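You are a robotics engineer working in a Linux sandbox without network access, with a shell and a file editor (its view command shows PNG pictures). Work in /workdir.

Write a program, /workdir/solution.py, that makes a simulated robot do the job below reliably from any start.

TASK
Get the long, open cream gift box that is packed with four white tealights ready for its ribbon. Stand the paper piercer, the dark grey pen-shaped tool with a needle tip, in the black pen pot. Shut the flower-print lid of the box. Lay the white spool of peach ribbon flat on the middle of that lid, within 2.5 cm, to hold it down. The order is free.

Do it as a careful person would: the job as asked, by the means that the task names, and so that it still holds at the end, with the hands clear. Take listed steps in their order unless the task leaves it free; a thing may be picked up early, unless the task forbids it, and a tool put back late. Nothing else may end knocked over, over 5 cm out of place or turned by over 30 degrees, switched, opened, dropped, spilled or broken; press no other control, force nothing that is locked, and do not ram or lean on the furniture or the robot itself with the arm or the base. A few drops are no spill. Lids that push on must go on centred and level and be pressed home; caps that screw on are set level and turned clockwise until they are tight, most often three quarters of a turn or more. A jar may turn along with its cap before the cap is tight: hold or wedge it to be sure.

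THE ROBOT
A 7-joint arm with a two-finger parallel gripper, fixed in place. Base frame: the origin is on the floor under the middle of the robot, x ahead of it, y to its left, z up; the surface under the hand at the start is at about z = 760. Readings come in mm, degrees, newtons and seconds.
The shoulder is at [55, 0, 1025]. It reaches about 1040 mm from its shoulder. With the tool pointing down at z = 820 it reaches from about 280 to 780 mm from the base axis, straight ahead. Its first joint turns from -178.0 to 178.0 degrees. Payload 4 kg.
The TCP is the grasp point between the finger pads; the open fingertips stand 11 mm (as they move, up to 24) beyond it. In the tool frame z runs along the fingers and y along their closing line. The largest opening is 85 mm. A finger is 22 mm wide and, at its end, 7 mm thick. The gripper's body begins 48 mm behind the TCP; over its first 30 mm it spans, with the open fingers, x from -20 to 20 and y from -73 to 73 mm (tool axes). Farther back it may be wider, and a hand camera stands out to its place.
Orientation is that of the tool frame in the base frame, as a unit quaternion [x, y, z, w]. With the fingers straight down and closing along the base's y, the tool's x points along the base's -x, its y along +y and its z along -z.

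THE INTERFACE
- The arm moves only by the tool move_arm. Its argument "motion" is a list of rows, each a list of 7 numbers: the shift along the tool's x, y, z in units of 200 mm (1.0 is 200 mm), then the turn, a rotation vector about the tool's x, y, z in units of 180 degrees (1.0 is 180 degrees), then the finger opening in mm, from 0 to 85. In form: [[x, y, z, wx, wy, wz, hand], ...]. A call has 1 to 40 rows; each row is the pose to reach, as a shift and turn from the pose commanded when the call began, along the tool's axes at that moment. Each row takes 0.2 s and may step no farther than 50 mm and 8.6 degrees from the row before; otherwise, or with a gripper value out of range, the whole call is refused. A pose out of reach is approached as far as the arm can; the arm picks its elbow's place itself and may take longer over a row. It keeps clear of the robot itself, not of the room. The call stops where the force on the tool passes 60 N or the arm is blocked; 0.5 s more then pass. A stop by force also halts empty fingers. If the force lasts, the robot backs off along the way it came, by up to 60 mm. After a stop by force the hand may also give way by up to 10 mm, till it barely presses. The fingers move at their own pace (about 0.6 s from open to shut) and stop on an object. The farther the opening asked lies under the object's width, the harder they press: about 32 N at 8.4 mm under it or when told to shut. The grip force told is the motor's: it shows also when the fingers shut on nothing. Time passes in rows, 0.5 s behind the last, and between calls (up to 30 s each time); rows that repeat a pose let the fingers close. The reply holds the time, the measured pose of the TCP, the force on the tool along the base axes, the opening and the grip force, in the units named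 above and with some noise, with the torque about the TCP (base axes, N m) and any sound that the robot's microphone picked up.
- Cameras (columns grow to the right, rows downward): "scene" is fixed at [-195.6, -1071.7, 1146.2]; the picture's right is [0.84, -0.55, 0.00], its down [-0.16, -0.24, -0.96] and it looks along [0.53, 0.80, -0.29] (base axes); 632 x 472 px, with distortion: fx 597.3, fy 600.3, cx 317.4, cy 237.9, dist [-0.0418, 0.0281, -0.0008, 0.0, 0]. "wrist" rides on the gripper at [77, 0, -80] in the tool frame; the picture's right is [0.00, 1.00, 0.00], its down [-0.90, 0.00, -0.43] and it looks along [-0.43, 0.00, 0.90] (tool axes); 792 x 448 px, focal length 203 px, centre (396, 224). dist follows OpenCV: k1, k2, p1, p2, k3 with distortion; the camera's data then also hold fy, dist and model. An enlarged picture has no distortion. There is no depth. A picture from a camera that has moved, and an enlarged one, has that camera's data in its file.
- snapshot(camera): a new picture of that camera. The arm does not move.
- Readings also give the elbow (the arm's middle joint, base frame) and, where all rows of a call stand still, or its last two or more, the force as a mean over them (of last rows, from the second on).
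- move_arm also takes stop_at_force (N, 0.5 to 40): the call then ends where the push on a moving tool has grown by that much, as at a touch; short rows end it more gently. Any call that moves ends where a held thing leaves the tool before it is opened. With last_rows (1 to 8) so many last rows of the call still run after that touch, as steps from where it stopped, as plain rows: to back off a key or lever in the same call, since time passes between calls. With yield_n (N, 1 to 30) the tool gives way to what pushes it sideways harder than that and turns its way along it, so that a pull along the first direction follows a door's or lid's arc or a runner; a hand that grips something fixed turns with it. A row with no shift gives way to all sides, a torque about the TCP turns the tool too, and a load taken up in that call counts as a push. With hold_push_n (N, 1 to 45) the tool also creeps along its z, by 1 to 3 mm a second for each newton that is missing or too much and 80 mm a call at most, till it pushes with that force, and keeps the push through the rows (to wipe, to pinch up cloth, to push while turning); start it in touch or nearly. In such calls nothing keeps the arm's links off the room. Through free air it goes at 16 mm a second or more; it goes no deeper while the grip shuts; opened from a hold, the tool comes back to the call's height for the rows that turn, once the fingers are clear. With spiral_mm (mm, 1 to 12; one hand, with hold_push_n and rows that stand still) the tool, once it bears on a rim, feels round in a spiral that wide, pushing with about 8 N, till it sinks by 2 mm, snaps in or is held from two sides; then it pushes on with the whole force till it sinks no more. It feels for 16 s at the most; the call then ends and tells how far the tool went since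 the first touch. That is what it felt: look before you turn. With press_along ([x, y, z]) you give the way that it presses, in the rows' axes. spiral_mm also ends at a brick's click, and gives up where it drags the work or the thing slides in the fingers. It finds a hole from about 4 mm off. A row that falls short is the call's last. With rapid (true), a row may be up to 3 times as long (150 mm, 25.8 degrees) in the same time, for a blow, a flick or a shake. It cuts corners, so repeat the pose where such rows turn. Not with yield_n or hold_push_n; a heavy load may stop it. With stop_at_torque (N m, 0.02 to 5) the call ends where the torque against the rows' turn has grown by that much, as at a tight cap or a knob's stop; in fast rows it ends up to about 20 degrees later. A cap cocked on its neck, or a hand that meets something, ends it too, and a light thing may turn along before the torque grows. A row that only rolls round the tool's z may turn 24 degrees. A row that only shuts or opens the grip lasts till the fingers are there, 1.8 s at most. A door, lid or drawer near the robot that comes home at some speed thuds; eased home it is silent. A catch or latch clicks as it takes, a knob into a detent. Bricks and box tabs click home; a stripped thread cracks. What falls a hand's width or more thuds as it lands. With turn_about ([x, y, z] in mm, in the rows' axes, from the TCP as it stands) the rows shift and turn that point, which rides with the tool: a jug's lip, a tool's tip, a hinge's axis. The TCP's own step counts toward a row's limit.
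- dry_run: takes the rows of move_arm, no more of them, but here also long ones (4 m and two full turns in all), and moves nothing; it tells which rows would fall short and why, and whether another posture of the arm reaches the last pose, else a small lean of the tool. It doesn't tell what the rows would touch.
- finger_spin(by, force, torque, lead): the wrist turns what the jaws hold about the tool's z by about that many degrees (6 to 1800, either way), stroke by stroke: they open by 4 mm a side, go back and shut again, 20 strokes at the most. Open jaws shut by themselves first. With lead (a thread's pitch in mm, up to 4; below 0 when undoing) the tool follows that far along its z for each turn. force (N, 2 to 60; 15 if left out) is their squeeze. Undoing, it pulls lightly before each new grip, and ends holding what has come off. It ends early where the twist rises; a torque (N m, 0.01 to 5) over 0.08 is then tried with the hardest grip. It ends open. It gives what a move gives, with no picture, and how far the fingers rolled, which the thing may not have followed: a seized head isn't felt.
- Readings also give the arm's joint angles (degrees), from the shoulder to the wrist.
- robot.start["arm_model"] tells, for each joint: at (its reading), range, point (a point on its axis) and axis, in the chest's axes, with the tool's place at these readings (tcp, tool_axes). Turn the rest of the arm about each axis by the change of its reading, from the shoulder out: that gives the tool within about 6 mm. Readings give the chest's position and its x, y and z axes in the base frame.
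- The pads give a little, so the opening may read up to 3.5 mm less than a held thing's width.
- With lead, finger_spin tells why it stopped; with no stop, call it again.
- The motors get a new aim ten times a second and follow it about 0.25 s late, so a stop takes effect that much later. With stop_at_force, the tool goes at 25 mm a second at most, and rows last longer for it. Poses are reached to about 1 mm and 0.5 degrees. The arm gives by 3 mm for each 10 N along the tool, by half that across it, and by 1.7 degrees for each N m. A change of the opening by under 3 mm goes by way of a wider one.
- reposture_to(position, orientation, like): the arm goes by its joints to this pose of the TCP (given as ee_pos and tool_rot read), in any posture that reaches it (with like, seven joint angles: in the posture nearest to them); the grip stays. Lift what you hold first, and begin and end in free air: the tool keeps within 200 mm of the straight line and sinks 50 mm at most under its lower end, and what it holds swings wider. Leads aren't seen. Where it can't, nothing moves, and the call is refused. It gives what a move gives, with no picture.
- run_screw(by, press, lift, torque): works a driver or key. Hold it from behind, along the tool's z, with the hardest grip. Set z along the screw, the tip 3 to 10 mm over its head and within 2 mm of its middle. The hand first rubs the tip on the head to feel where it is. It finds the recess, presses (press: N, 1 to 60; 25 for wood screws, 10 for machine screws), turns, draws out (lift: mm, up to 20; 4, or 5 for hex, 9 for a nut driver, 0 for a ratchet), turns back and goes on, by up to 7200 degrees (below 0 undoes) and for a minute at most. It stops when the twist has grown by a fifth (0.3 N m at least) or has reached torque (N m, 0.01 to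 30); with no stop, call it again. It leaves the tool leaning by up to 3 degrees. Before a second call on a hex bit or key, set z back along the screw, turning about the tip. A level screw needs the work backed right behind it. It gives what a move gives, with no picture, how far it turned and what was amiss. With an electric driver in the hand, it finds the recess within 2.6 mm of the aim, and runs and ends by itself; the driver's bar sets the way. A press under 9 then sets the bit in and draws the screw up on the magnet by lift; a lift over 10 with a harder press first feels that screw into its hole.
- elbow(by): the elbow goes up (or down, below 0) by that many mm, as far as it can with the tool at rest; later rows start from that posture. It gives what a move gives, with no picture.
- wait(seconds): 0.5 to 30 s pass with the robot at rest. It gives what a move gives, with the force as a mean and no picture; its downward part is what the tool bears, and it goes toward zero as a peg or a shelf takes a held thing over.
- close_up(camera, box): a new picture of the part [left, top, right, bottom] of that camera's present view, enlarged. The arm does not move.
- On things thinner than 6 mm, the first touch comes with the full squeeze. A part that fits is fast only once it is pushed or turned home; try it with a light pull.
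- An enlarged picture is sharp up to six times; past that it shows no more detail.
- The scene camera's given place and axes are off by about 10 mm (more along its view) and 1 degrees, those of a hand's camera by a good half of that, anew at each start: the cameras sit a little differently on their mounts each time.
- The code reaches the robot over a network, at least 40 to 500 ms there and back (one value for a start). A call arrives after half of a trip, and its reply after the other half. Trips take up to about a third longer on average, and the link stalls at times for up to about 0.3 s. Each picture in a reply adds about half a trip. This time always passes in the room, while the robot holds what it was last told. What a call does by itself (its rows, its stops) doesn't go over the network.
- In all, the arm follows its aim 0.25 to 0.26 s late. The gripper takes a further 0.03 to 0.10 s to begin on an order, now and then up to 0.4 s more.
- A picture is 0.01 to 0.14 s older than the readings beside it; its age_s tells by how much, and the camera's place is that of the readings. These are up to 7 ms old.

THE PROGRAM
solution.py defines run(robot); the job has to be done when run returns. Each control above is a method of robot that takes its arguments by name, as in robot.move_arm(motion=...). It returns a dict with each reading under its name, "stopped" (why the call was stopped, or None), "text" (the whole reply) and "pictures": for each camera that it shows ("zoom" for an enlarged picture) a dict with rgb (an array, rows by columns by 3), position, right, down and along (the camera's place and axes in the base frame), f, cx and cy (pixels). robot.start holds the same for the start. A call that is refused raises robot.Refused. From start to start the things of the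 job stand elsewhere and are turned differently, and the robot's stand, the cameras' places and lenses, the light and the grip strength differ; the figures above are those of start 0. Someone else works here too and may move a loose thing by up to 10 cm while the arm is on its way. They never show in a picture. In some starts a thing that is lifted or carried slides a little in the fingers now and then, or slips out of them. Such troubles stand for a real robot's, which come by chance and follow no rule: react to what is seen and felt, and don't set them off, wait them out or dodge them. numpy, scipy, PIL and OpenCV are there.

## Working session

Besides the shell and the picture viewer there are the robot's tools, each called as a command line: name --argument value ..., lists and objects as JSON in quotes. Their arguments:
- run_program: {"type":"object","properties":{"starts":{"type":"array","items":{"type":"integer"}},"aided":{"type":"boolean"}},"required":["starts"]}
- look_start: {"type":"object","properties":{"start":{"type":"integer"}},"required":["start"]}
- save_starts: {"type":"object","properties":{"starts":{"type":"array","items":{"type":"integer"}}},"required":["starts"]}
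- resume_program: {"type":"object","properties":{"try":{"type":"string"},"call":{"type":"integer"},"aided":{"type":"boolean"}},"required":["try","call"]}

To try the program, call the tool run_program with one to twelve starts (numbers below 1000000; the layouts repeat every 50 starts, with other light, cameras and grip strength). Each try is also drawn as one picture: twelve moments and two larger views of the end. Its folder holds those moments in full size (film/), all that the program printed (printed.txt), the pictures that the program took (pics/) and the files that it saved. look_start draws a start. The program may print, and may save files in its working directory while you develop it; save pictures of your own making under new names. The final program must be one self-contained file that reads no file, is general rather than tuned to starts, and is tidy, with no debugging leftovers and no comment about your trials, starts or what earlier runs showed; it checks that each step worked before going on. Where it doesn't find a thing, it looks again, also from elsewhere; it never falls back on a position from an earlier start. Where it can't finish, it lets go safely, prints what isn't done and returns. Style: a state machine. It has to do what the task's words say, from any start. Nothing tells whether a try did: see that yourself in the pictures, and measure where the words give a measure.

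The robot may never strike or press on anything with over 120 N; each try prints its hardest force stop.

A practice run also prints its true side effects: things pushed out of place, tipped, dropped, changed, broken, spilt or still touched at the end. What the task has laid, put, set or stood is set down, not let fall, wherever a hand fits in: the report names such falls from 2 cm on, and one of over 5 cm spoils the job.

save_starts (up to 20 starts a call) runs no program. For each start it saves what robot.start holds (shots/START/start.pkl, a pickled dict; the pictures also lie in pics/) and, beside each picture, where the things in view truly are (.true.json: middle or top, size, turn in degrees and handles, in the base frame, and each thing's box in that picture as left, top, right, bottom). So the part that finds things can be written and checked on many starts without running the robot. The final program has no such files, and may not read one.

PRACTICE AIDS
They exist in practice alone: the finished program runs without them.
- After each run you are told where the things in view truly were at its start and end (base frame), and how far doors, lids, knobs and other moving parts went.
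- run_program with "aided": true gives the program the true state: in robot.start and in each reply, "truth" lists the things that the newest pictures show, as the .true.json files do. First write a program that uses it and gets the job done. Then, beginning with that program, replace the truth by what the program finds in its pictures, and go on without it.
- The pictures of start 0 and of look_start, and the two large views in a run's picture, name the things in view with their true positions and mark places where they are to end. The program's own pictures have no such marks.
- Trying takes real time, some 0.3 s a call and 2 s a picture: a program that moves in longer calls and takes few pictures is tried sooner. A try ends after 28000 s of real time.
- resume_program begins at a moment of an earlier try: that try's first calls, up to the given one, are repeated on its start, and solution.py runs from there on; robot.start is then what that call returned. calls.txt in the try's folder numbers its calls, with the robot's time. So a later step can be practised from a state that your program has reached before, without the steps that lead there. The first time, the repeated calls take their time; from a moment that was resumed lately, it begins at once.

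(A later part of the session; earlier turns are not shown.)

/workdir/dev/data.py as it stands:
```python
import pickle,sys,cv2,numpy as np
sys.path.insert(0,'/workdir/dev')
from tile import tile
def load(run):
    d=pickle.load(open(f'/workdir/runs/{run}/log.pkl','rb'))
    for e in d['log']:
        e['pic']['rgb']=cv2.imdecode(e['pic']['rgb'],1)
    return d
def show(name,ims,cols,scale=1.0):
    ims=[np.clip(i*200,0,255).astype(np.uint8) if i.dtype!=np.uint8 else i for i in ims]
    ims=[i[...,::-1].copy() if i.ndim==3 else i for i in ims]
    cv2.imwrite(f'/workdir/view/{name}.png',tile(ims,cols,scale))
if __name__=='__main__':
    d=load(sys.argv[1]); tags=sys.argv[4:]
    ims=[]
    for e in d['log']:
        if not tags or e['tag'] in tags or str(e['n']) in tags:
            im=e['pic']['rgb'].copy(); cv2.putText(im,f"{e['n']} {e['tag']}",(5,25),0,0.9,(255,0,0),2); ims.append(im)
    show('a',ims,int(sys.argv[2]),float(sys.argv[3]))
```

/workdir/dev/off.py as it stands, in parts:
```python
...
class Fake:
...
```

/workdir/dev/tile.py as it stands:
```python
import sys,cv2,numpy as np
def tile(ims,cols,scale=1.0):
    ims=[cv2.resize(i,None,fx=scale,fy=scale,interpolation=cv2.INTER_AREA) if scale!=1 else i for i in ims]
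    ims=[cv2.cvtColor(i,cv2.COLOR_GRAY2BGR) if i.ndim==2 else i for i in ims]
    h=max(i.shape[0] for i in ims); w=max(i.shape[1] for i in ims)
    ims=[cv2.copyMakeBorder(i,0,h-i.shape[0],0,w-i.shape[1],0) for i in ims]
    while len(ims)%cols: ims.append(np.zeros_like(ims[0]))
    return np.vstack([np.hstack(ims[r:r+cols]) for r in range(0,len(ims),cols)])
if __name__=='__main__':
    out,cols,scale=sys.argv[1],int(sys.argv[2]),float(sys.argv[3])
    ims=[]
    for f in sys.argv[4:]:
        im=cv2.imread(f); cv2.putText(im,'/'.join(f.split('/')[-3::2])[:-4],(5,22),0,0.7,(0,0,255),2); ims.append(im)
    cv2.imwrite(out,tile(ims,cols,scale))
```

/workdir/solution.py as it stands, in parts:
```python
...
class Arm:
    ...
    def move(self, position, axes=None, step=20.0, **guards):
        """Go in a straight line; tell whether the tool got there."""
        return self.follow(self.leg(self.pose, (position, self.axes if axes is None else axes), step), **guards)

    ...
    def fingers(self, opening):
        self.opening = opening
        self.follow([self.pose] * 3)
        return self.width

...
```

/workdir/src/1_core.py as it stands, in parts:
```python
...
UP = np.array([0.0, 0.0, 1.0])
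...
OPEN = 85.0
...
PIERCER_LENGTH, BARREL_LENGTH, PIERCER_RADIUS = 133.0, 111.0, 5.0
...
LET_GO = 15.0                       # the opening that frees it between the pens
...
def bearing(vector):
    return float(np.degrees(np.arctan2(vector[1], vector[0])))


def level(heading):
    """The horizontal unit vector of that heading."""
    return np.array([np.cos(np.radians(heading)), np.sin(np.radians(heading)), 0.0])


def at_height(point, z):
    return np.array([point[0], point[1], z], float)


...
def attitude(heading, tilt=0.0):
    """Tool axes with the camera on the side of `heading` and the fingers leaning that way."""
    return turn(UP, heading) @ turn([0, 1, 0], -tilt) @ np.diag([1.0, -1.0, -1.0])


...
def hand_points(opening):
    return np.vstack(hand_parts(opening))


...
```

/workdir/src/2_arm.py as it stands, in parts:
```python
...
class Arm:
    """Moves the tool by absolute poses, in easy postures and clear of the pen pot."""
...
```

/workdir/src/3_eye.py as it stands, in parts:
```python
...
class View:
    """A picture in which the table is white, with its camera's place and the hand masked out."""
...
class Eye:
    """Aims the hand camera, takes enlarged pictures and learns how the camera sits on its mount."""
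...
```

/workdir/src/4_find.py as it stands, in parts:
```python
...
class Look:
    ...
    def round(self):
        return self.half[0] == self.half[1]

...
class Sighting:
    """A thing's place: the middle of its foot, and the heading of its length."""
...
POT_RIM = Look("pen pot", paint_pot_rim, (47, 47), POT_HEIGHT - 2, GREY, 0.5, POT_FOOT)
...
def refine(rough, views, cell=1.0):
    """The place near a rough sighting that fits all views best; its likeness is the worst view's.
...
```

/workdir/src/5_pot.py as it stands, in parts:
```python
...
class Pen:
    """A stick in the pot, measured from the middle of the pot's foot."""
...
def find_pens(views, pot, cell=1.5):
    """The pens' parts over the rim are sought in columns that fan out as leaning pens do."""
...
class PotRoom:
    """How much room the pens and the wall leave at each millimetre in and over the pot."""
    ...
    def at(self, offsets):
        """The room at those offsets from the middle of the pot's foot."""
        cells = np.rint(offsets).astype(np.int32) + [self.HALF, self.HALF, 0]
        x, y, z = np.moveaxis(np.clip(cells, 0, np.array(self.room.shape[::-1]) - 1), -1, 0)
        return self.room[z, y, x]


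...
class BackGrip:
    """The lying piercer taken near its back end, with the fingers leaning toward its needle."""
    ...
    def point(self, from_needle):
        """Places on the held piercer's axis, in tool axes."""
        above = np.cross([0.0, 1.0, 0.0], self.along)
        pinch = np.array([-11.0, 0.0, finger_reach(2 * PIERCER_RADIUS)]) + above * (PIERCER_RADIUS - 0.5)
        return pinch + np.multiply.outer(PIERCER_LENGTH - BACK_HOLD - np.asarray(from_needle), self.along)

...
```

```bash
cd /workdir && python dev/data.py 018_start1 3 0.55 stand_piercer lay_spool check_pot 48
```

```text
(no output)
```

View /workdir/view/a.png

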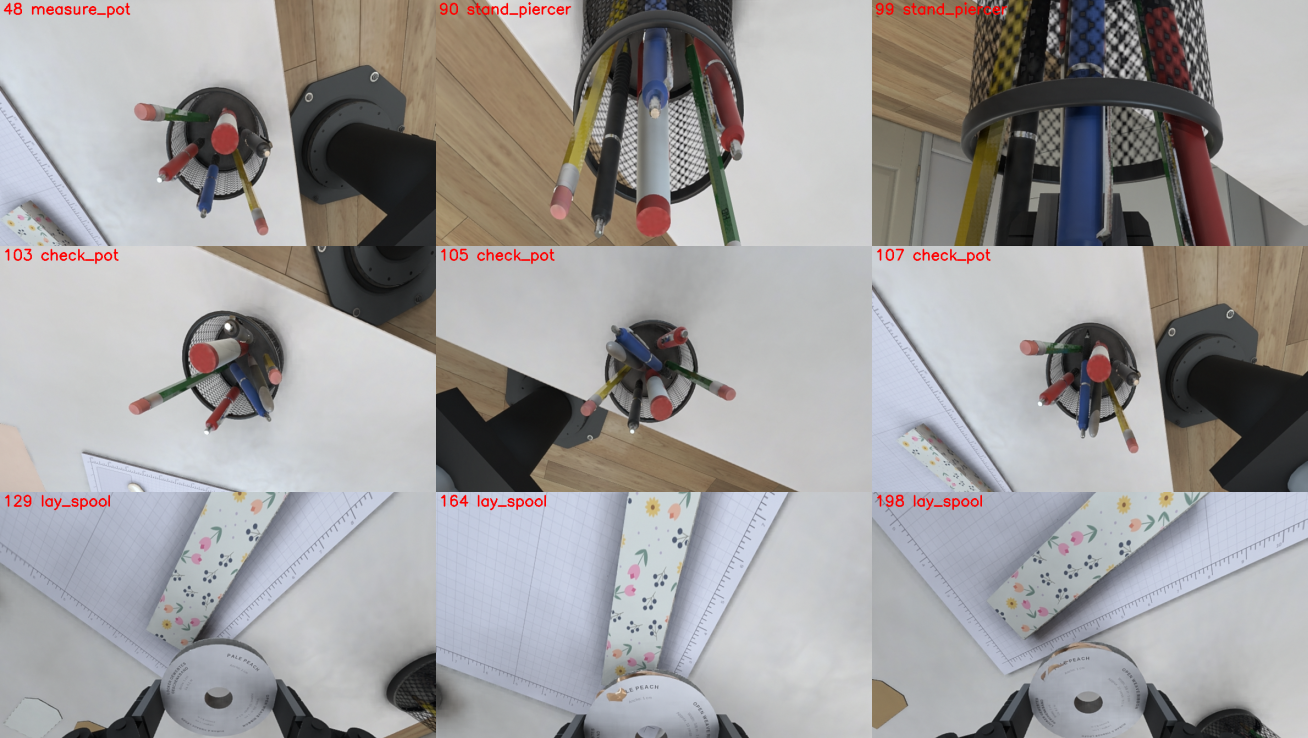

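```bash
cd /workdir && cat dev/off.py; ls runs | tr '\n' ' '; ls runs/018_start4/pics | head -8; ls runs/018_start4/pics | wc -l; cat /tmp/t3.py | head -60
```

```text
"""offline access to the logged pictures through the program's own classes"""
import sys,glob,pickle,types,numpy as np,cv2,os
sys.path.insert(0,'/workdir/dev')
from data import load,show
SRC=sorted(f for f in glob.glob('/workdir/src/*.py') if os.path.basename(f)[0] in '1234567')
exec(compile(''.join(open(f).read() for f in SRC),'sol','exec'),globals())
RUNS=['008_start3','008_start4']+['009_start%d'%i for i in (0,1,2,5,6,10,12,16,20,27,29)]+['012_start%d'%i for i in (0,7,8,9,11,13,14,15)]
class Fake:
    def __init__(s,start): s.start=start
def session(run):
    d=load(run); r=Fake(d['start']); arm=Arm(r); eye=Eye(r,arm)
    def views(*tags):
        out=[]
        for e in d['log']:
            if e['tag'] in tags and e['camera']=='wrist':
                v=View(eye,e['pic'],min(e['width'],OPEN)); v.e=e; out.append(v)
        return out
    return d,arm,eye,views
np.set_printoptions(suppress=True,precision=2,linewidth=200)
def calibrated(run,k=1):
    d,arm,eye,views=session(run); s=pickle.load(open('/tmp/cal.pkl','rb'))[run][k]
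    eye.shift,eye.twist,eye.doubt=s[:3],turn(s[3:],1),0.04
    return d,arm,eye,views
def patch(c,yaw,hx,hy,cell):
    u,v=np.meshgrid(np.arange(-hx,hx+cell/2,cell),np.arange(-hy,hy+cell/2,cell))
    return np.asarray(c,float)+u[...,None]*level(yaw)+v[...,None]*level(yaw+90)
def truth(v,what):
    k=v.e['known']
    if what in('box','shut'):
        l=k['flowered gift box lid']; back=np.cross(l['axis'],UP); back/=norm(back); return Sighting(OPEN_BOX if what=='box' else SHUT_BOX,np.array(l['pivot'])-back*20-UP*20,bearing(back),1)
    if what=='piercer':
        t=k['paper piercer']; n=level(t['yaw']+180); return Sighting(PIERCER,np.array(t['centre'])-n*11-UP*5,bearing(n),1)
    if what=='spool':
        t=k['peach ribbon spool']; return Sighting(SPOOL,np.array(t['centre'])-UP*6.3,0,1)
    t=k['pen pot']; return Sighting(POT_RIM,at_height(t.get('centre',t.get('top')),760),0,1)
002_start1 004_start3 005_start3 006_start3 007_start2 007_start27 007_start4 007_start5 008_start3 008_start4 009_start0 009_start1 009_start10 009_start12 009_start16 009_start2 009_start20 009_start27 009_start29 009_start5 009_start6 009_start9 010_start0 010_start3 011_start0 011_start3 012_start0 012_start11 012_start13 012_start14 012_start15 012_start7 012_start8 012_start9 013_start13 013_start5 013_start7 013_start9 014_start13 014_start5 014_start7 014_start9 015_start13 015_start5 015_start7 015_start9 016_start13 016_start5 016_start7 016_start9 017_start13 017_start5 018_start1 018_start4 000_scene.json
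000_scene.png
000_wrist.json
000_wrist.png
005_zoom.json
005_zoom.png
007_zoom.json
007_zoom.png
266
import sys; sys.path.insert(0,'/workdir/dev')
from off import *
import time
for run in RUNS[int(sys.argv[1])::2]:
  try:
    d,arm,eye,views=calibrated(run); vs=views('survey')[:3]
    B=truth(vs[-1],'box'); t=time.time()
    v=min(vs,key=lambda v:abs(wrap(arm.outward(v.place)-arm.outward(B.foot))))
    pad=refine(search(PAD,[v],at_height(B.foot,760),250,5)[0],[v],2.0)
    pv=views('pot'); arm.pot=truth(pv[-1],'pot').foot
    plan_lid_push(arm,B,B.heading)
    ins=plan_insertions(arm,PotRoom(arm.pot,find_pens(pv,arm.pot)),(BackGrip(60),BackGrip(50)))[0]
    nv=views('piercer')[:3]; P=truth(nv[0],'piercer')
    near=TableMap(nv,P.foot,130,2.0,0.16); near.mark(bare=beside_piercer(P,near.points)<16)
    table=TableMap(vs,np.array([450,-400,763.]),620,4.0,0.09); table.mark(bare=beside_piercer(P,table.points)<22,taken=beyond_pad(pad,table.points)<0)
    t=time.time(); tg=plan_top_grip(arm,near,P,[]); t1=time.time()-t
    o=f"{run} top {P.offsets(tg[0])[0]:.0f} tilt {np.degrees(np.arccos(-tg[1][2,2])):.0f} {t1:.1f}s"
    t=time.time(); st=plan_staging(arm,table,ins,P,tg); o+=f" | stage {st.foot[:2].round()} h{st.heading} pot {apart(st.foot,arm.pot):.0f} from {apart(st.foot,P.foot):.0f} cost {back_grip_cost(arm,table,ins,st,10):.1f} {time.time()-t:.1f}s"
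    sv=views('spool')[:3] or views('survey')[:3]; S=truth(sv[0],'spool'); S=replace(S,foot=at_height(S.foot,765 if beyond_pad(pad,S.foot)<0 else 760))
    near=TableMap(sv,S.foot,140,2.0,0.16); near.mark(bare=apart(near.points,S.foot)<50)
    away=away_from_pad(pad,S,2); t=time.time(); g=plan_spool_grip(arm,near,pad,S,away,[])
    o+=f" | gap {beyond_pad(pad,S.foot)-41.5:.1f} out {arm.outward(S.foot):.0f} away {None if away is None else round(bearing(away))} grip {g.heading:.0f} {g.tilt} {g.twist} {g.shift} crowd {near.crowding(placed_hand(g.pose(S.foot),OPEN),-3):.0f} {time.time()-t:.1f}s"
    if away is not None:
        a,b=plan_draw(arm,near,g,S.foot+away*g.shift+UP*3,away); o+=f" draw {bearing(b[0]-a[0]):.0f} {apart(a[0],b[0]):.0f}"
    arm.load=np.array([(0,0,5,41.5)]); o+=f" lay {plan_laying(arm,g,B.foot+UP*20)[0].heading:.0f}"
    print(o,flush=True)
  except Setback as e: print(o,'SETBACK',e,flush=True)
```

```bash
cd /workdir && python dev/data.py 018_start4 3 0.55 44 50 52 54 56 58 90 102 106 108 110 48; python - <<'E'
import json,glob
f=sorted(glob.glob('/workdir/shots/4/pics/*true.json'))
print(f)
for g in f:
    for t in json.load(open(g)) if isinstance(json.load(open(g)),list) else json.load(open(g)).get('things',[]):
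        if 'pen' in t['name']: print(t)
    break
E
```

```text
['/workdir/shots/4/pics/000_scene.true.json', '/workdir/shots/4/pics/000_wrist.true.json']
{'name': 'pen pot', 'top': [202.0, -361.0, 764.0], 'size': [55.0, 55.0], 'yaw': -80.0}
{'name': 'pencil', 'centre': [171.0, -351.0, 849.0], 'size': [172.0, 8.0, 8.0], 'yaw': -18.0, 'tilt': 83, 'foot_top_z': [763.0, 935.0], 'box': [374, 201, 383, 245]}
{'name': 'pen', 'centre': [180.0, -381.0, 835.0], 'size': [142.0, 12.0, 10.0], 'yaw': 40.0, 'tilt': 83, 'foot_top_z': [763.0, 906.0], 'box': [344, 222, 355, 326]}
{'name': 'pen', 'centre': [206.0, -389.0, 835.0], 'size': [142.0, 12.0, 10.0], 'yaw': 102.0, 'tilt': 97, 'foot_top_z': [763.0, 906.0], 'box': [328, 229, 343, 332]}
{'name': 'marker pen', 'centre': [201.0, -345.0, 831.0], 'size': [135.0, 20.0, 18.0], 'yaw': 27.0, 'tilt': 90, 'foot_top_z': [764.0, 899.0], 'box': [364, 235, 378, 338]}
{'name': 'pencil', 'centre': [232.0, -372.0, 849.0], 'size': [172.0, 8.0, 8.0], 'yaw': 161.0, 'tilt': 96, 'foot_top_z': [763.0, 935.0], 'box': [334, 214, 350, 339]}
{'name': 'pen', 'centre': [224.0, -344.0, 835.0], 'size': [142.0, 12.0, 10.0], 'yaw': -144.0, 'tilt': 91, 'foot_top_z': [763.0, 906.0], 'box': [361, 238, 373, 340]}
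{'name': 'pen pot', 'centre': [202.0, -361.0, 809.0], 'size': [80.0, 80.0, 98.0], 'yaw': -80.0, 'tilt': 0, 'foot_top_z': [760.0, 858.0], 'box': [326, 256, 391, 350]}
```

View /workdir/view/a.png

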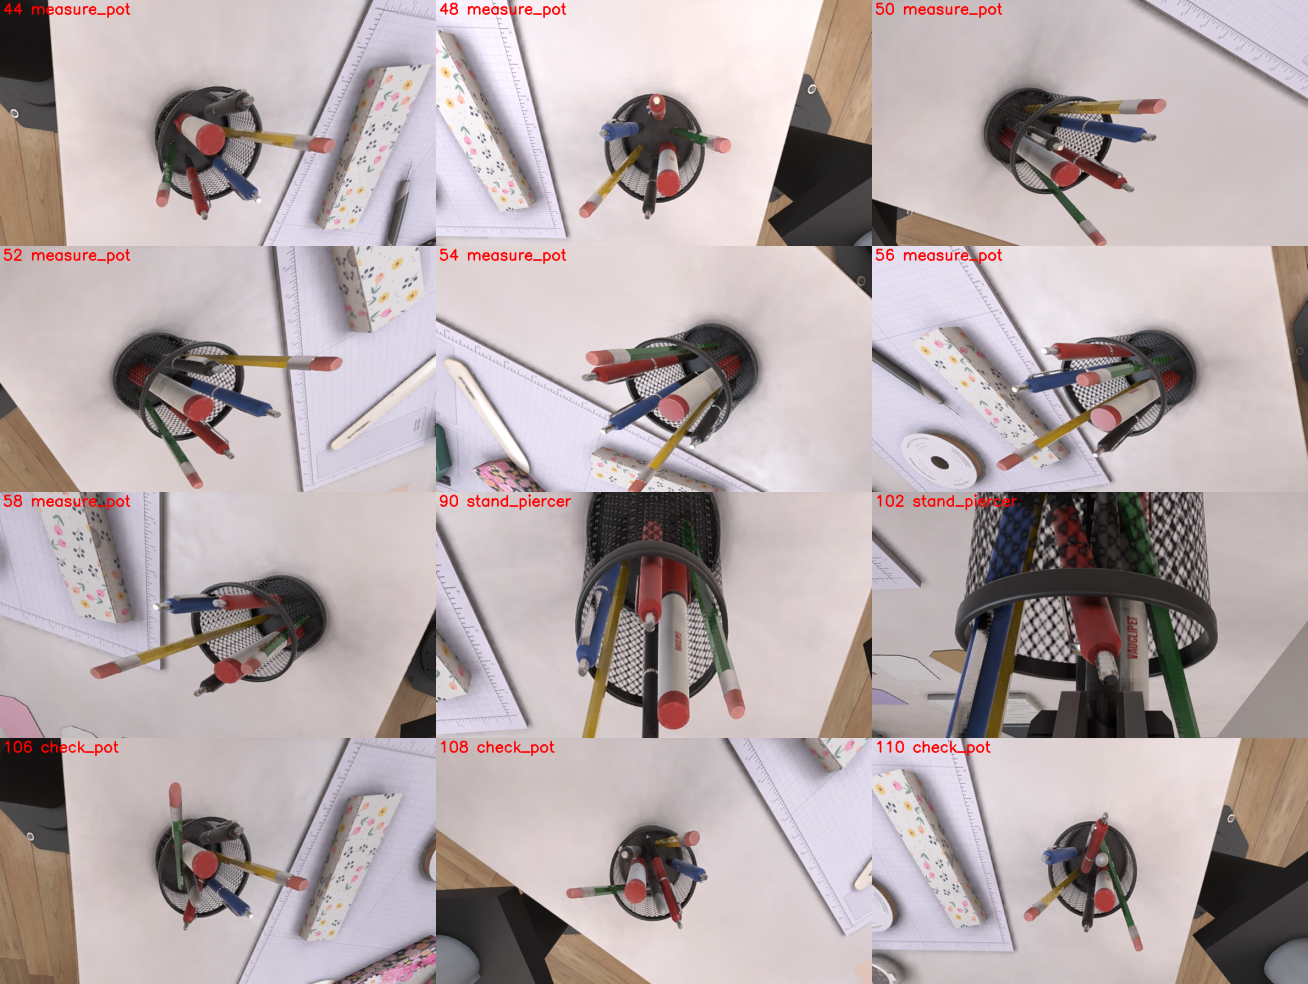

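```bash
cd /workdir && cat >> dev/off.py <<'E'
def new_session(run):
    d=load(run); r=Fake(d['start']); arm=Arm(r); eye=Eye(r,arm)
    eye.shift,eye.twist=d['log'][-1]['seat']; eye.doubt=0.04
    def views(*tags):
        out=[]
        for e in d['log']:
            if e['tag'] in tags or e['n'] in tags:
                v=View(eye,e['pic'],min(e['width'],OPEN)); v.e=e; out.append(v)
        return out
    return d,arm,eye,views
def true_pens(yaw):
    """pens in the pot's foot frame, from the true list of start 4"""
    out=[]
    for ang,r,zc,top,rad,lean in ((242,32.5,89,175,4,7),(302,29.7,75,146,5.3,7),(358,28.3,75,146,5.3,7),(60,32,89,175,4,6.5),(118,27.8,75,146,5.3,7),(174,16,71,139,9.5,0)):
        l=level(ang+yaw)*np.tan(np.radians(lean))+UP
        out.append(Pen(level(ang+yaw)*r+UP*zc+l*(top-zc),l,rad))
    return out
E
cat > /tmp/u1.py <<'E'
import sys; sys.path.insert(0,'/workdir/dev')
from off import *
for run,yaw,pot in (('018_start4',-80,[202,-361,760.]),('018_start1',13,[91,-441,760.])):
    d,arm,eye,views=new_session(run)
    vs=views('measure_pot'); vs=vs[:1]+vs[3:]
    p=at_height(refine(Sighting(POT_RIM,np.array(pot),0),vs).foot,760); print(run,p)
    for pen in sorted(find_pens(vs,p),key=lambda q:(bearing(q.top)-yaw)%360): print('  est',(pen.top+p-pot).round(1),pen.lean.round(2),pen.radius,round((bearing(pen.top)-yaw)%360))
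    for pen in sorted(true_pens(yaw),key=lambda q:(bearing(q.top)-yaw)%360): print('  tru',pen.top.round(1),pen.lean.round(2),pen.radius)
room=PotRoom(np.zeros(3),true_pens(0))
hand=hand_points(LET_GO); hand=hand[hand[:,2]>-85]
stations=np.arange(0.0,PIERCER_LENGTH,4.0)
radii=np.concatenate([np.zeros(len(hand)),np.interp(stations,[0,21,22,45],[0.5,0.5,3,5])])
xy=np.array([(x,y,0) for x,y in product(range(-16,17,2),repeat=2) if np.hypot(x,y)<=16],np.float32)
for tilt in (50,60,70):
  g=BackGrip(tilt)
  for z in (0,10,18,25,35,45):
    res=[]
    for heading in range(0,360,15):
        best=-9
        for lean in (-5,0,5,10,15,20):
            axes=attitude(heading,tilt-90+lean)
            off=((np.vstack([hand,g.point(stations)])-g.point(0))@axes.T).astype(np.float32)
            near=room.at(off+UP*(4+z))<30
            r=(room.at(off[near]+(xy+UP*(4+z))[:,None].astype(np.float32))-radii[near]).min(axis=1)
            best=max(best,r.max())
        res.append(best)
    print(tilt,z,' '.join(f'{r:4.1f}' for r in res))
E
OMP_NUM_THREADS=1 timeout 500 python /tmp/u1.py
```

```text
018_start4 [ 202.47 -359.66  760.  ]
  est [  7. -33. 146.] [ 0.02 -0.1   1.  ] 5.3 1
  est [ 40.6 -12.9 170. ] [ 0.13 -0.04  1.  ] 4.0 60
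  est [ 27.7  21.8 144. ] [0.07 0.09 1.  ] 5.3 117
  est [  0.   16.8 146. ] [-0.01  0.03  1.  ] 9.5 172
  est [-40.3  15.  174. ] [-0.12  0.05  1.  ] 4.0 242
  est [-28.3 -21.4 146. ] [-0.1  -0.06  1.  ] 5.3 298
  tru [ 39.3 -14.3 175. ] [ 0.11 -0.04  1.  ] 4
  tru [ 28.8  22.5 146. ] [0.1  0.08 1.  ] 5.3
  tru [ -1.1  16.  139. ] [0. 0. 1.] 9.5
  tru [-41.   13.3 175. ] [-0.12  0.04  1.  ] 4
  tru [-28.5 -25.7 146. ] [-0.09 -0.08  1.  ] 5.3
  tru [  5.2 -36.7 146. ] [ 0.02 -0.12  1.  ] 5.3
018_start1 [  90.5  -439.13  760.  ]
  est [ 34.8  10.5 148. ] [0.11 0.04 1.  ] 5.3 1
  est [ 11.7  43.1 174. ] [0.04 0.14 1.  ] 4.0 61
  est [ -4.   40.8 136. ] [-0.01  0.14  1.  ] 5.3 82
  est [-21.7  29.3 146. ] [-0.07  0.1   1.  ] 5.3 115
  est [-15.6   1.3 150. ] [0.01 0.06 1.  ] 9.5 169
  est [-12.8 -39.8 172. ] [-0.04 -0.14  1.  ] 4.0 241
  est [ 24.1 -26.  148. ] [ 0.08 -0.08  1.  ] 5.3 298
  tru [ 12.2  40.  175. ] [0.03 0.11 1.  ] 4
  tru [-24.   27.6 146. ] [-0.08  0.09  1.  ] 5.3
  tru [-15.9  -1.9 139. ] [0. 0. 1.] 9.5
  tru [-11.1 -41.6 175. ] [-0.03 -0.12  1.  ] 4
  tru [ 27.2 -27.2 146. ] [ 0.09 -0.09  1.  ] 5.3
  tru [ 36.3   7.1 146. ] [0.12 0.02 1.  ] 5.3
50 0  1.5  1.5 -1.7  2.2  2.7  2.8 -0.8 -2.1 -1.2 -1.3 -2.4 -2.1 -1.8 -2.4 -1.9  1.8  1.8  1.4 -1.8  1.5  1.3  1.4  0.2  1.6
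50 10  1.9  2.0 -1.0  2.8  3.1  2.7 -1.5 -1.0 -0.8  0.5 -1.4  0.3 -1.5  1.3  0.4  2.1  2.3  1.4 -2.4  1.5  2.0  2.3  0.4  1.7
50 18  2.1  1.8 -1.1  3.1  3.2  3.1 -0.5  0.8  1.1  2.1  0.1  2.6  0.4  2.2  3.5  2.8  2.8  1.4 -1.5  1.6  2.0  2.5  1.4  3.1
50 25  3.1  2.0  0.3  2.6  3.2  3.2  1.5  2.5  2.8  3.9  3.2  4.4  1.7  4.5  4.1  4.5  3.6  2.0  0.1  2.0  3.1  4.0  4.9  4.9
50 35  7.1  6.5  4.7  6.1  6.2  5.3  5.8  6.7  6.3  6.2  9.6  7.3  5.2  6.9  7.6  9.1  7.8  6.1  5.1  5.9  7.0  6.5  6.9  7.5
50 45  9.9 10.6  8.1  9.2  9.7 10.3 10.6 10.1 10.1 10.6 11.3 10.7  9.7  9.7 10.6 10.9 11.6 11.2 10.3 10.6 10.1  9.8  9.7  9.6
60 0  1.5  1.0 -1.7  2.1  2.7  2.5 -2.2 -2.1 -0.6 -1.4 -1.6 -1.4 -1.1  0.3  0.1  1.1  1.8  1.1 -2.5  1.2  1.4  1.4  0.2  1.7
60 10  1.9  1.1 -1.6  2.3  2.9  2.6 -1.2  0.2  1.9  1.0 -1.1  0.2  1.5  3.6  2.4  2.2  2.3  0.9 -2.2  0.9  1.9  2.0  1.1  2.4
60 18  2.0  1.1 -1.1  2.5  3.1  2.7 -0.4  1.8  3.3  2.3  0.1  2.3  2.4  5.2  3.9  3.0  2.9  0.9 -1.0  0.8  1.9  3.0  3.2  3.4
60 25  4.1  1.8  2.6  2.9  3.7  2.9  1.5  3.5  5.7  4.2  3.8  4.3  4.7  6.0  6.0  5.6  4.3  3.1  2.9  2.1  3.8  4.8  5.9  5.4
60 35  8.2  8.1  7.2  8.2  8.1  7.6  7.4  8.1  9.1  7.3 10.1  8.9  8.2  9.2  9.5  9.5  8.8  8.3  8.8  7.5  7.8  6.8  7.5  7.5
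60 45 10.6 10.6  9.3 10.0 10.0 10.6 10.8 10.8 10.8 11.0 11.3 10.9 10.8 11.5 11.7 11.7 11.7 11.7 11.7 10.6 10.6 10.1 10.0 10.1
70 0  1.4 -0.6 -0.8  2.4  2.7  2.7 -1.6 -0.3 -0.5 -1.7 -1.4 -1.8  0.8  3.2  1.3  0.9  1.8  1.3 -2.2 -1.6  1.1  1.6  1.1  1.8
70 10  1.9 -1.0 -0.1  2.5  3.2  2.6 -0.9  1.2  1.3 -0.5 -1.2 -0.0  2.0  4.3  2.9  2.3  2.3  0.9 -1.1 -0.9  1.6  2.3  2.2  2.0
70 18  2.0 -0.3  1.5  2.3  3.4  2.7 -0.2  2.4  2.8  0.9  0.5  1.8  3.2  5.2  4.2  3.4  3.3  1.8  1.4  0.6  2.5  3.2  4.1  3.3
70 25  4.6  2.9  4.7  4.6  4.9  4.6  4.5  3.7  5.5  5.0  4.5  5.3  5.9  6.5  6.0  5.7  4.6  4.4  4.7  3.3  4.7  5.8  5.9  6.1
70 35  9.7  9.5  8.6  9.0  9.2  9.7 10.4  9.7  9.8  9.9 10.1 10.0 10.1 10.1 10.1 10.4  9.5  9.7 10.2  9.0  9.5  8.0  7.5  8.8
70 45 10.6 10.8  9.9 10.6 10.6 10.6 10.8 10.8 10.8 11.0 11.3 10.9 10.8 11.4 11.7 11.7 11.7 11.7 11.7 11.7 11.7 10.6 10.6 10.6
```

```bash
cd /workdir && grep -n -i "pot\|pen" dev/aided1.py | head -80
```

```text
2:def pens_field(pens,pot):
3:    return np.stack([pens_slice(pens,pot,z) for z in range(260)],-1)
4:def pens_slice(pens,pot,z):
5:    g=grid(at_height(pot,TABLE+z),90,1).transpose(1,0,2)
7:    for t in pens:
9:        if (at_height(c-pot,0)@a)<0: a=a*[-1,-1,1]
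11:    return np.minimum(d,np.hypot(apart(g,pot)-38.5,np.maximum(g[...,2]-TABLE-96,0))-2).astype(np.float32)
21:    arm.pot=at_height(T['pen pot'].get('centre',T['pen pot'].get('top')),TABLE)
31:    arm.opening=0; arm.travel(at(110,14)+UP*40,R); tag('boxhover'); peek(mid,100); arm.touch(at(110,14),step=5)
33:    arm.opening=OPEN; tag('shut'); eye.look_around(mid,115)
34:    # pot
35:    tag('pot'); pot=arm.pot; out=arm.outward(pot)
36:    eye.look(pot+UP*115,UP*230-level(out)*20,75)
38:        eye.look(pot+UP*115,UP*200+level(out+side)*150,90)
39:    pot=arm.pot=at_height(C('pen pot'),TABLE); D=pens_field(T['pens'],pot)
45:        spots=np.array([(x,y,4+z) for x in range(-12,13,2) for y in range(-12,13,2) for z in (0,5,10) if x*x+y*y<=144])
47:            R=attitude(hd,tilt-90+lean); p=pot+[0,0,9]-R@N
51:            idx=(o[ok]@[181*260,260,1])[None]+((spots+[90,90,0])@[181*260,260,1])[:,None]
52:            cl=(D.ravel()[idx]-rad[ok]).min(1); sc=np.minimum(cl,5)-0.15*(spots[:,2]-4)-0.3*st; k=sc.argmax()
53:            if best is None or sc[k]>best[0]: best=(sc[k],cl[k],tilt,hd,lean,spots[k],R,N,st)
54:    print('plan',round(float(best[1]),1),best[2:5],best[5]); robot.say('plan',best[:6],best[8]); _,_,tilt,hd,lean,spot,RI,N,_=best
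60:        if attempt and np.isfinite(arm.strain(p,R)) and arm.pot_gap(p,R)>20:
61:            arm.opening=24; arm.travel(p+UP*40,R,TRAVEL_HEIGHT-60); tag('hover2'); peek(c,80); arm.move(p+UP*8,R); arm.touch(p-UP*5,R); w=arm.fingers(0); tag('held0'); peek(c,70)
63:            pI=pot+spot-RI@N; hov=pI+UP*(185-spot[2])
67:                Q=attitude(bearing(n),tilt-a); poses.append((p0+UP*(20+(R@N-Q@N)[2]),Q))
68:            robot.say('low turn strain',max(arm.strain(*q) for q in poses),min(arm.pot_gap(*q) for q in poses))
72:            if not ok or arm.width<7: print('lost in carry',arm.width,arm.position.round()); arm.opening=OPEN; arm.load=np.zeros((0,4)); arm.unwind(); eye.overview(arm.outward(pot)); continue
73:            tag('potcheck'); peek(pot+UP*80,70)
74:            if apart(C('pen pot'),pot)>3: print('POT MOVED')
75:            arm.move(pI+UP*125,RI,10); arm.move(pI+UP*45,RI,6,stop_at_force=3); tag('half'); peek(pot+UP*90,60)
76:            t=arm.touch(pI,RI,2); tag('in'); peek(pot+UP*90,60); print('touched',t,'needle height',(arm.measured[0]+arm.measured[1]@N)[2]-764)
77:            arm.fingers(15); arm.move(arm.position+UP*90,step=8); arm.load=np.zeros((0,4)); arm.opening=OPEN
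78:            tag('stood'); eye.look(pot+UP*115,UP*200-level(arm.outward(pot))*40,75); print('piercer',T['paper piercer']['centre'],T['paper piercer']['tilt'],'pens moved',)
83:        arm.opening=24; arm.travel(p+UP*50,R); tag('hover1'); peek(c,80); arm.move(p+UP*10,R); arm.touch(p-UP*5,R); arm.fingers(0); rel=arm.position-g
88:            if not(-200<q[0]<-150 and abs(q[1])<300) or apart(S,pot)<170: continue
91:            c_=arm.strain(p2,R2)+arm.strain(S+UP*25,R1)+apart(S,g)/300+apart(S,pot)/400
92:            if np.isfinite(c_) and min(arm.pot_gap(p2,R2),arm.pot_gap(S+UP*25,R1))>50: cand.append((c_,x,y,hd2))
100:        arm.fingers(24); arm.move(arm.position+UP*60); arm.opening=OPEN; peek(arm.position-UP*100,200)
106:        obst=[(C('bead pot'),32)] if 'bead pot' in T else []
112:            opts.append((arm.strain(p,R)+arm.strain(p+UP*40,R)+(t/25)**2+max(15-gap,0),hd,t,p))
121:                print('touch',arm.touch(goal-UP*8,R),arm.position[2]-goal[2]); arm.fingers(OPEN); arm.move(arm.position-f*25+UP*25,step=4); arm.move(arm.position+UP*60)
123:        print('spool lost',arm.width); arm.fingers(OPEN); arm.move(arm.position+UP*60); peek(arm.position-UP*100,200)
```

```bash
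cd /workdir && sed -n 86,94p runs/018_start4/calls.txt | cut -c1-150; cat src/[1-3]*.py > /tmp/head.py; cat /tmp/head.py - > solution.py <<'E'

def run(robot):
    arm=Arm.__new__(Arm); arm.robot=robot; arm.reading=robot.start; arm.opening=0; arm.arrivals=0
    arm.position,arm.axes=arm.measured
    print(arm.position)
    print(arm.move(at_height(arm.position,890+38),step=10))
    arm.fingers(15)
    arm.move(arm.position+UP*100,step=7)
    robot.wait(seconds=3)
E
```

```text
86 200.1 s move_arm
87 200.1 s close_up
88 207.0 s move_arm
89 207.0 s close_up
90 207.1 s close_up
91 214.0 s move_arm
92 215.8 s move_arm
93 216.7 s move_arm
94 217.7 s move_arm
```

resume_program --try "018_start4" --call 88

```text
start 4: the program crashed; ended at 207 s after 0 calls; force stops 0; side effects: piercer is still touched; picture: runs/019_start4/film.png
truly, at the start (base frame, mm): paper piercer middle [365.0, -600.0, 770.0], turned -109.0 degrees; pen pot top [202.0, -361.0, 764.0], turned -80.0 degrees; flowered gift box lid middle [361.0, -512.0, 806.0], turned to 110.0 degrees (shut 0.0, open 135.0); peach ribbon spool middle [467.0, -551.0, 771.0], turned -135.0 degrees; pencil middle [171.0, -351.0, 849.0], turned -18.0 degrees; pen middle [180.0, -381.0, 835.0], turned 40.0 degrees; pen middle [206.0, -389.0, 835.0], turned 102.0 degrees; marker pen middle [201.0, -345.0, 831.0], turned 27.0 degrees; pencil middle [232.0, -372.0, 849.0], turned 161.0 degrees; pen middle [224.0, -344.0, 835.0], turned -144.0 degrees; pen pot middle [202.0, -361.0, 809.0], turned -80.0 degrees
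truly, at the end (base frame, mm): paper piercer middle [191.0, -367.0, 1010.0], turned -138.0 degrees; pen pot top [202.0, -361.0, 764.0], turned -80.0 degrees; flowered gift box lid middle [337.0, -496.0, 784.0], turned to -0.0 degrees (shut 0.0, open 135.0); peach ribbon spool middle [467.0, -551.0, 771.0], turned -135.0 degrees; pencil middle [171.0, -351.0, 849.0], turned -18.0 degrees; pencil middle [232.0, -372.0, 849.0], turned 161.0 degrees; pen middle [180.0, -381.0, 835.0], turned 40.0 degrees; pen middle [206.0, -389.0, 835.0], turned 102.0 degrees; pen middle [224.0, -344.0, 835.0], turned -144.0 degrees; marker pen middle [201.0, -345.0, 831.0], turned 27.0 degrees; pen pot middle [202.0, -361.0, 809.0], turned -80.0 degrees; flowered gift box middle [339.0, -497.0, 774.0], turned -124.0 degrees; bone folder middle [228.0, -661.0, 768.0], turned 167.0 degrees; grid pad middle [334.0, -614.0, 762.0], turned -135.0 degrees
truly, parts that move: flowered gift box lid turns from 0 (shut) to 135 (open) degrees: 110 at the start, -0 to 110 on the way, -0 at the end; top desk pedestal drawer slides from 0 (shut) to 455 (open) mm: 0 at the start, 0 to 0 on the way, 0 at the end
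[ 172.6 -383.3 1074.2]
Traceback (most recent call last):
  File "solution.py", line 533, in run
    print(arm.move(at_height(arm.position,890+38),step=10))
          ~~~~~~~~^^^^^^^^^^^^^^^^^^^^^^^^^^^^^^^^^^^^^^^^
  File "solution.py", line 299, in move
    return self.follow(self.leg(self.pose, (position, self.axes if axes is None else axes), step), **guards)
                       ~~~~~~~~^^^^^^^^^^^^^^^^^^^^^^^^^^^^^^^^^^^^^^^^^^^^^^^^^^^^^^^^^^^^^^^^^^
  File "solution.py", line 254, in leg
    out0, out1 = self.outward(p0), self.outward(p1)
                 ~~~~~~~~~~~~^^^^
  File "solution.py", line 187, in outward
    return bearing(point - self.shoulder)
                           ^^^^^^^^^^^^^
AttributeError: 'Arm' object has no attribute 'shoulder'
```

```bash
cd /workdir && sed -i 's/arm.arrivals=0$/arm.arrivals=0; arm.shoulder=np.array([55.,0,1025])/' solution.py && tail -9 solution.py
```

```text
def run(robot):
    arm=Arm.__new__(Arm); arm.robot=robot; arm.reading=robot.start; arm.opening=0; arm.arrivals=0; arm.shoulder=np.array([55.,0,1025])
    arm.position,arm.axes=arm.measured
    print(arm.position)
    print(arm.move(at_height(arm.position,890+38),step=10))
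    arm.fingers(15)
    arm.move(arm.position+UP*100,step=7)
    robot.wait(seconds=3)
```

resume_program --try "018_start4" --call 88

```text
start 4: the program ran to its end; ended at 219 s after 4 calls; force stops 0; side effects: none; picture: runs/020_start4/film.png
truly, at the start (base frame, mm): paper piercer middle [365.0, -600.0, 770.0], turned -109.0 degrees; pen pot top [202.0, -361.0, 764.0], turned -80.0 degrees; flowered gift box lid middle [361.0, -512.0, 806.0], turned to 110.0 degrees (shut 0.0, open 135.0); peach ribbon spool middle [467.0, -551.0, 771.0], turned -135.0 degrees; pencil middle [171.0, -351.0, 849.0], turned -18.0 degrees; pen middle [180.0, -381.0, 835.0], turned 40.0 degrees; pen middle [206.0, -389.0, 835.0], turned 102.0 degrees; marker pen middle [201.0, -345.0, 831.0], turned 27.0 degrees; pencil middle [232.0, -372.0, 849.0], turned 161.0 degrees; pen middle [224.0, -344.0, 835.0], turned -144.0 degrees; pen pot middle [202.0, -361.0, 809.0], turned -80.0 degrees
truly, at the end (base frame, mm): paper piercer middle [178.0, -365.0, 829.0], turned 177.0 degrees; pen pot top [202.0, -361.0, 764.0], turned -80.0 degrees; flowered gift box lid middle [337.0, -496.0, 784.0], turned to -0.0 degrees (shut 0.0, open 135.0); peach ribbon spool middle [467.0, -551.0, 771.0], turned -135.0 degrees; pencil middle [171.0, -351.0, 849.0], turned -18.0 degrees; pencil middle [232.0, -372.0, 849.0], turned 161.0 degrees; pen middle [180.0, -381.0, 834.0], turned 40.0 degrees; pen middle [206.0, -389.0, 835.0], turned 102.0 degrees; pen middle [224.0, -344.0, 835.0], turned -144.0 degrees; marker pen middle [201.0, -345.0, 831.0], turned 27.0 degrees; pen pot middle [202.0, -361.0, 809.0], turned -80.0 degrees; flowered gift box middle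 [339.0, -497.0, 774.0], turned -124.0 degrees; bone folder middle [228.0, -661.0, 768.0], turned 167.0 degrees; grid pad middle [334.0, -614.0, 762.0], turned -135.0 degrees; ribbon middle [465.0, -550.0, 771.0], its own corners [[455.0, -519.0, 776.0], [455.0, -519.0, 767.0], [430.0, -558.0, 767.0], [430.0, -558.0, 776.0]], 14% lying open; finished gift middle [357.0, -699.0, 782.0], turned -177.0 degrees
truly, parts that move: flowered gift box lid turns from 0 (shut) to 135 (open) degrees: 110 at the start, -0 to 110 on the way, -0 at the end
[ 172.6 -383.3 1074.2]
True
```

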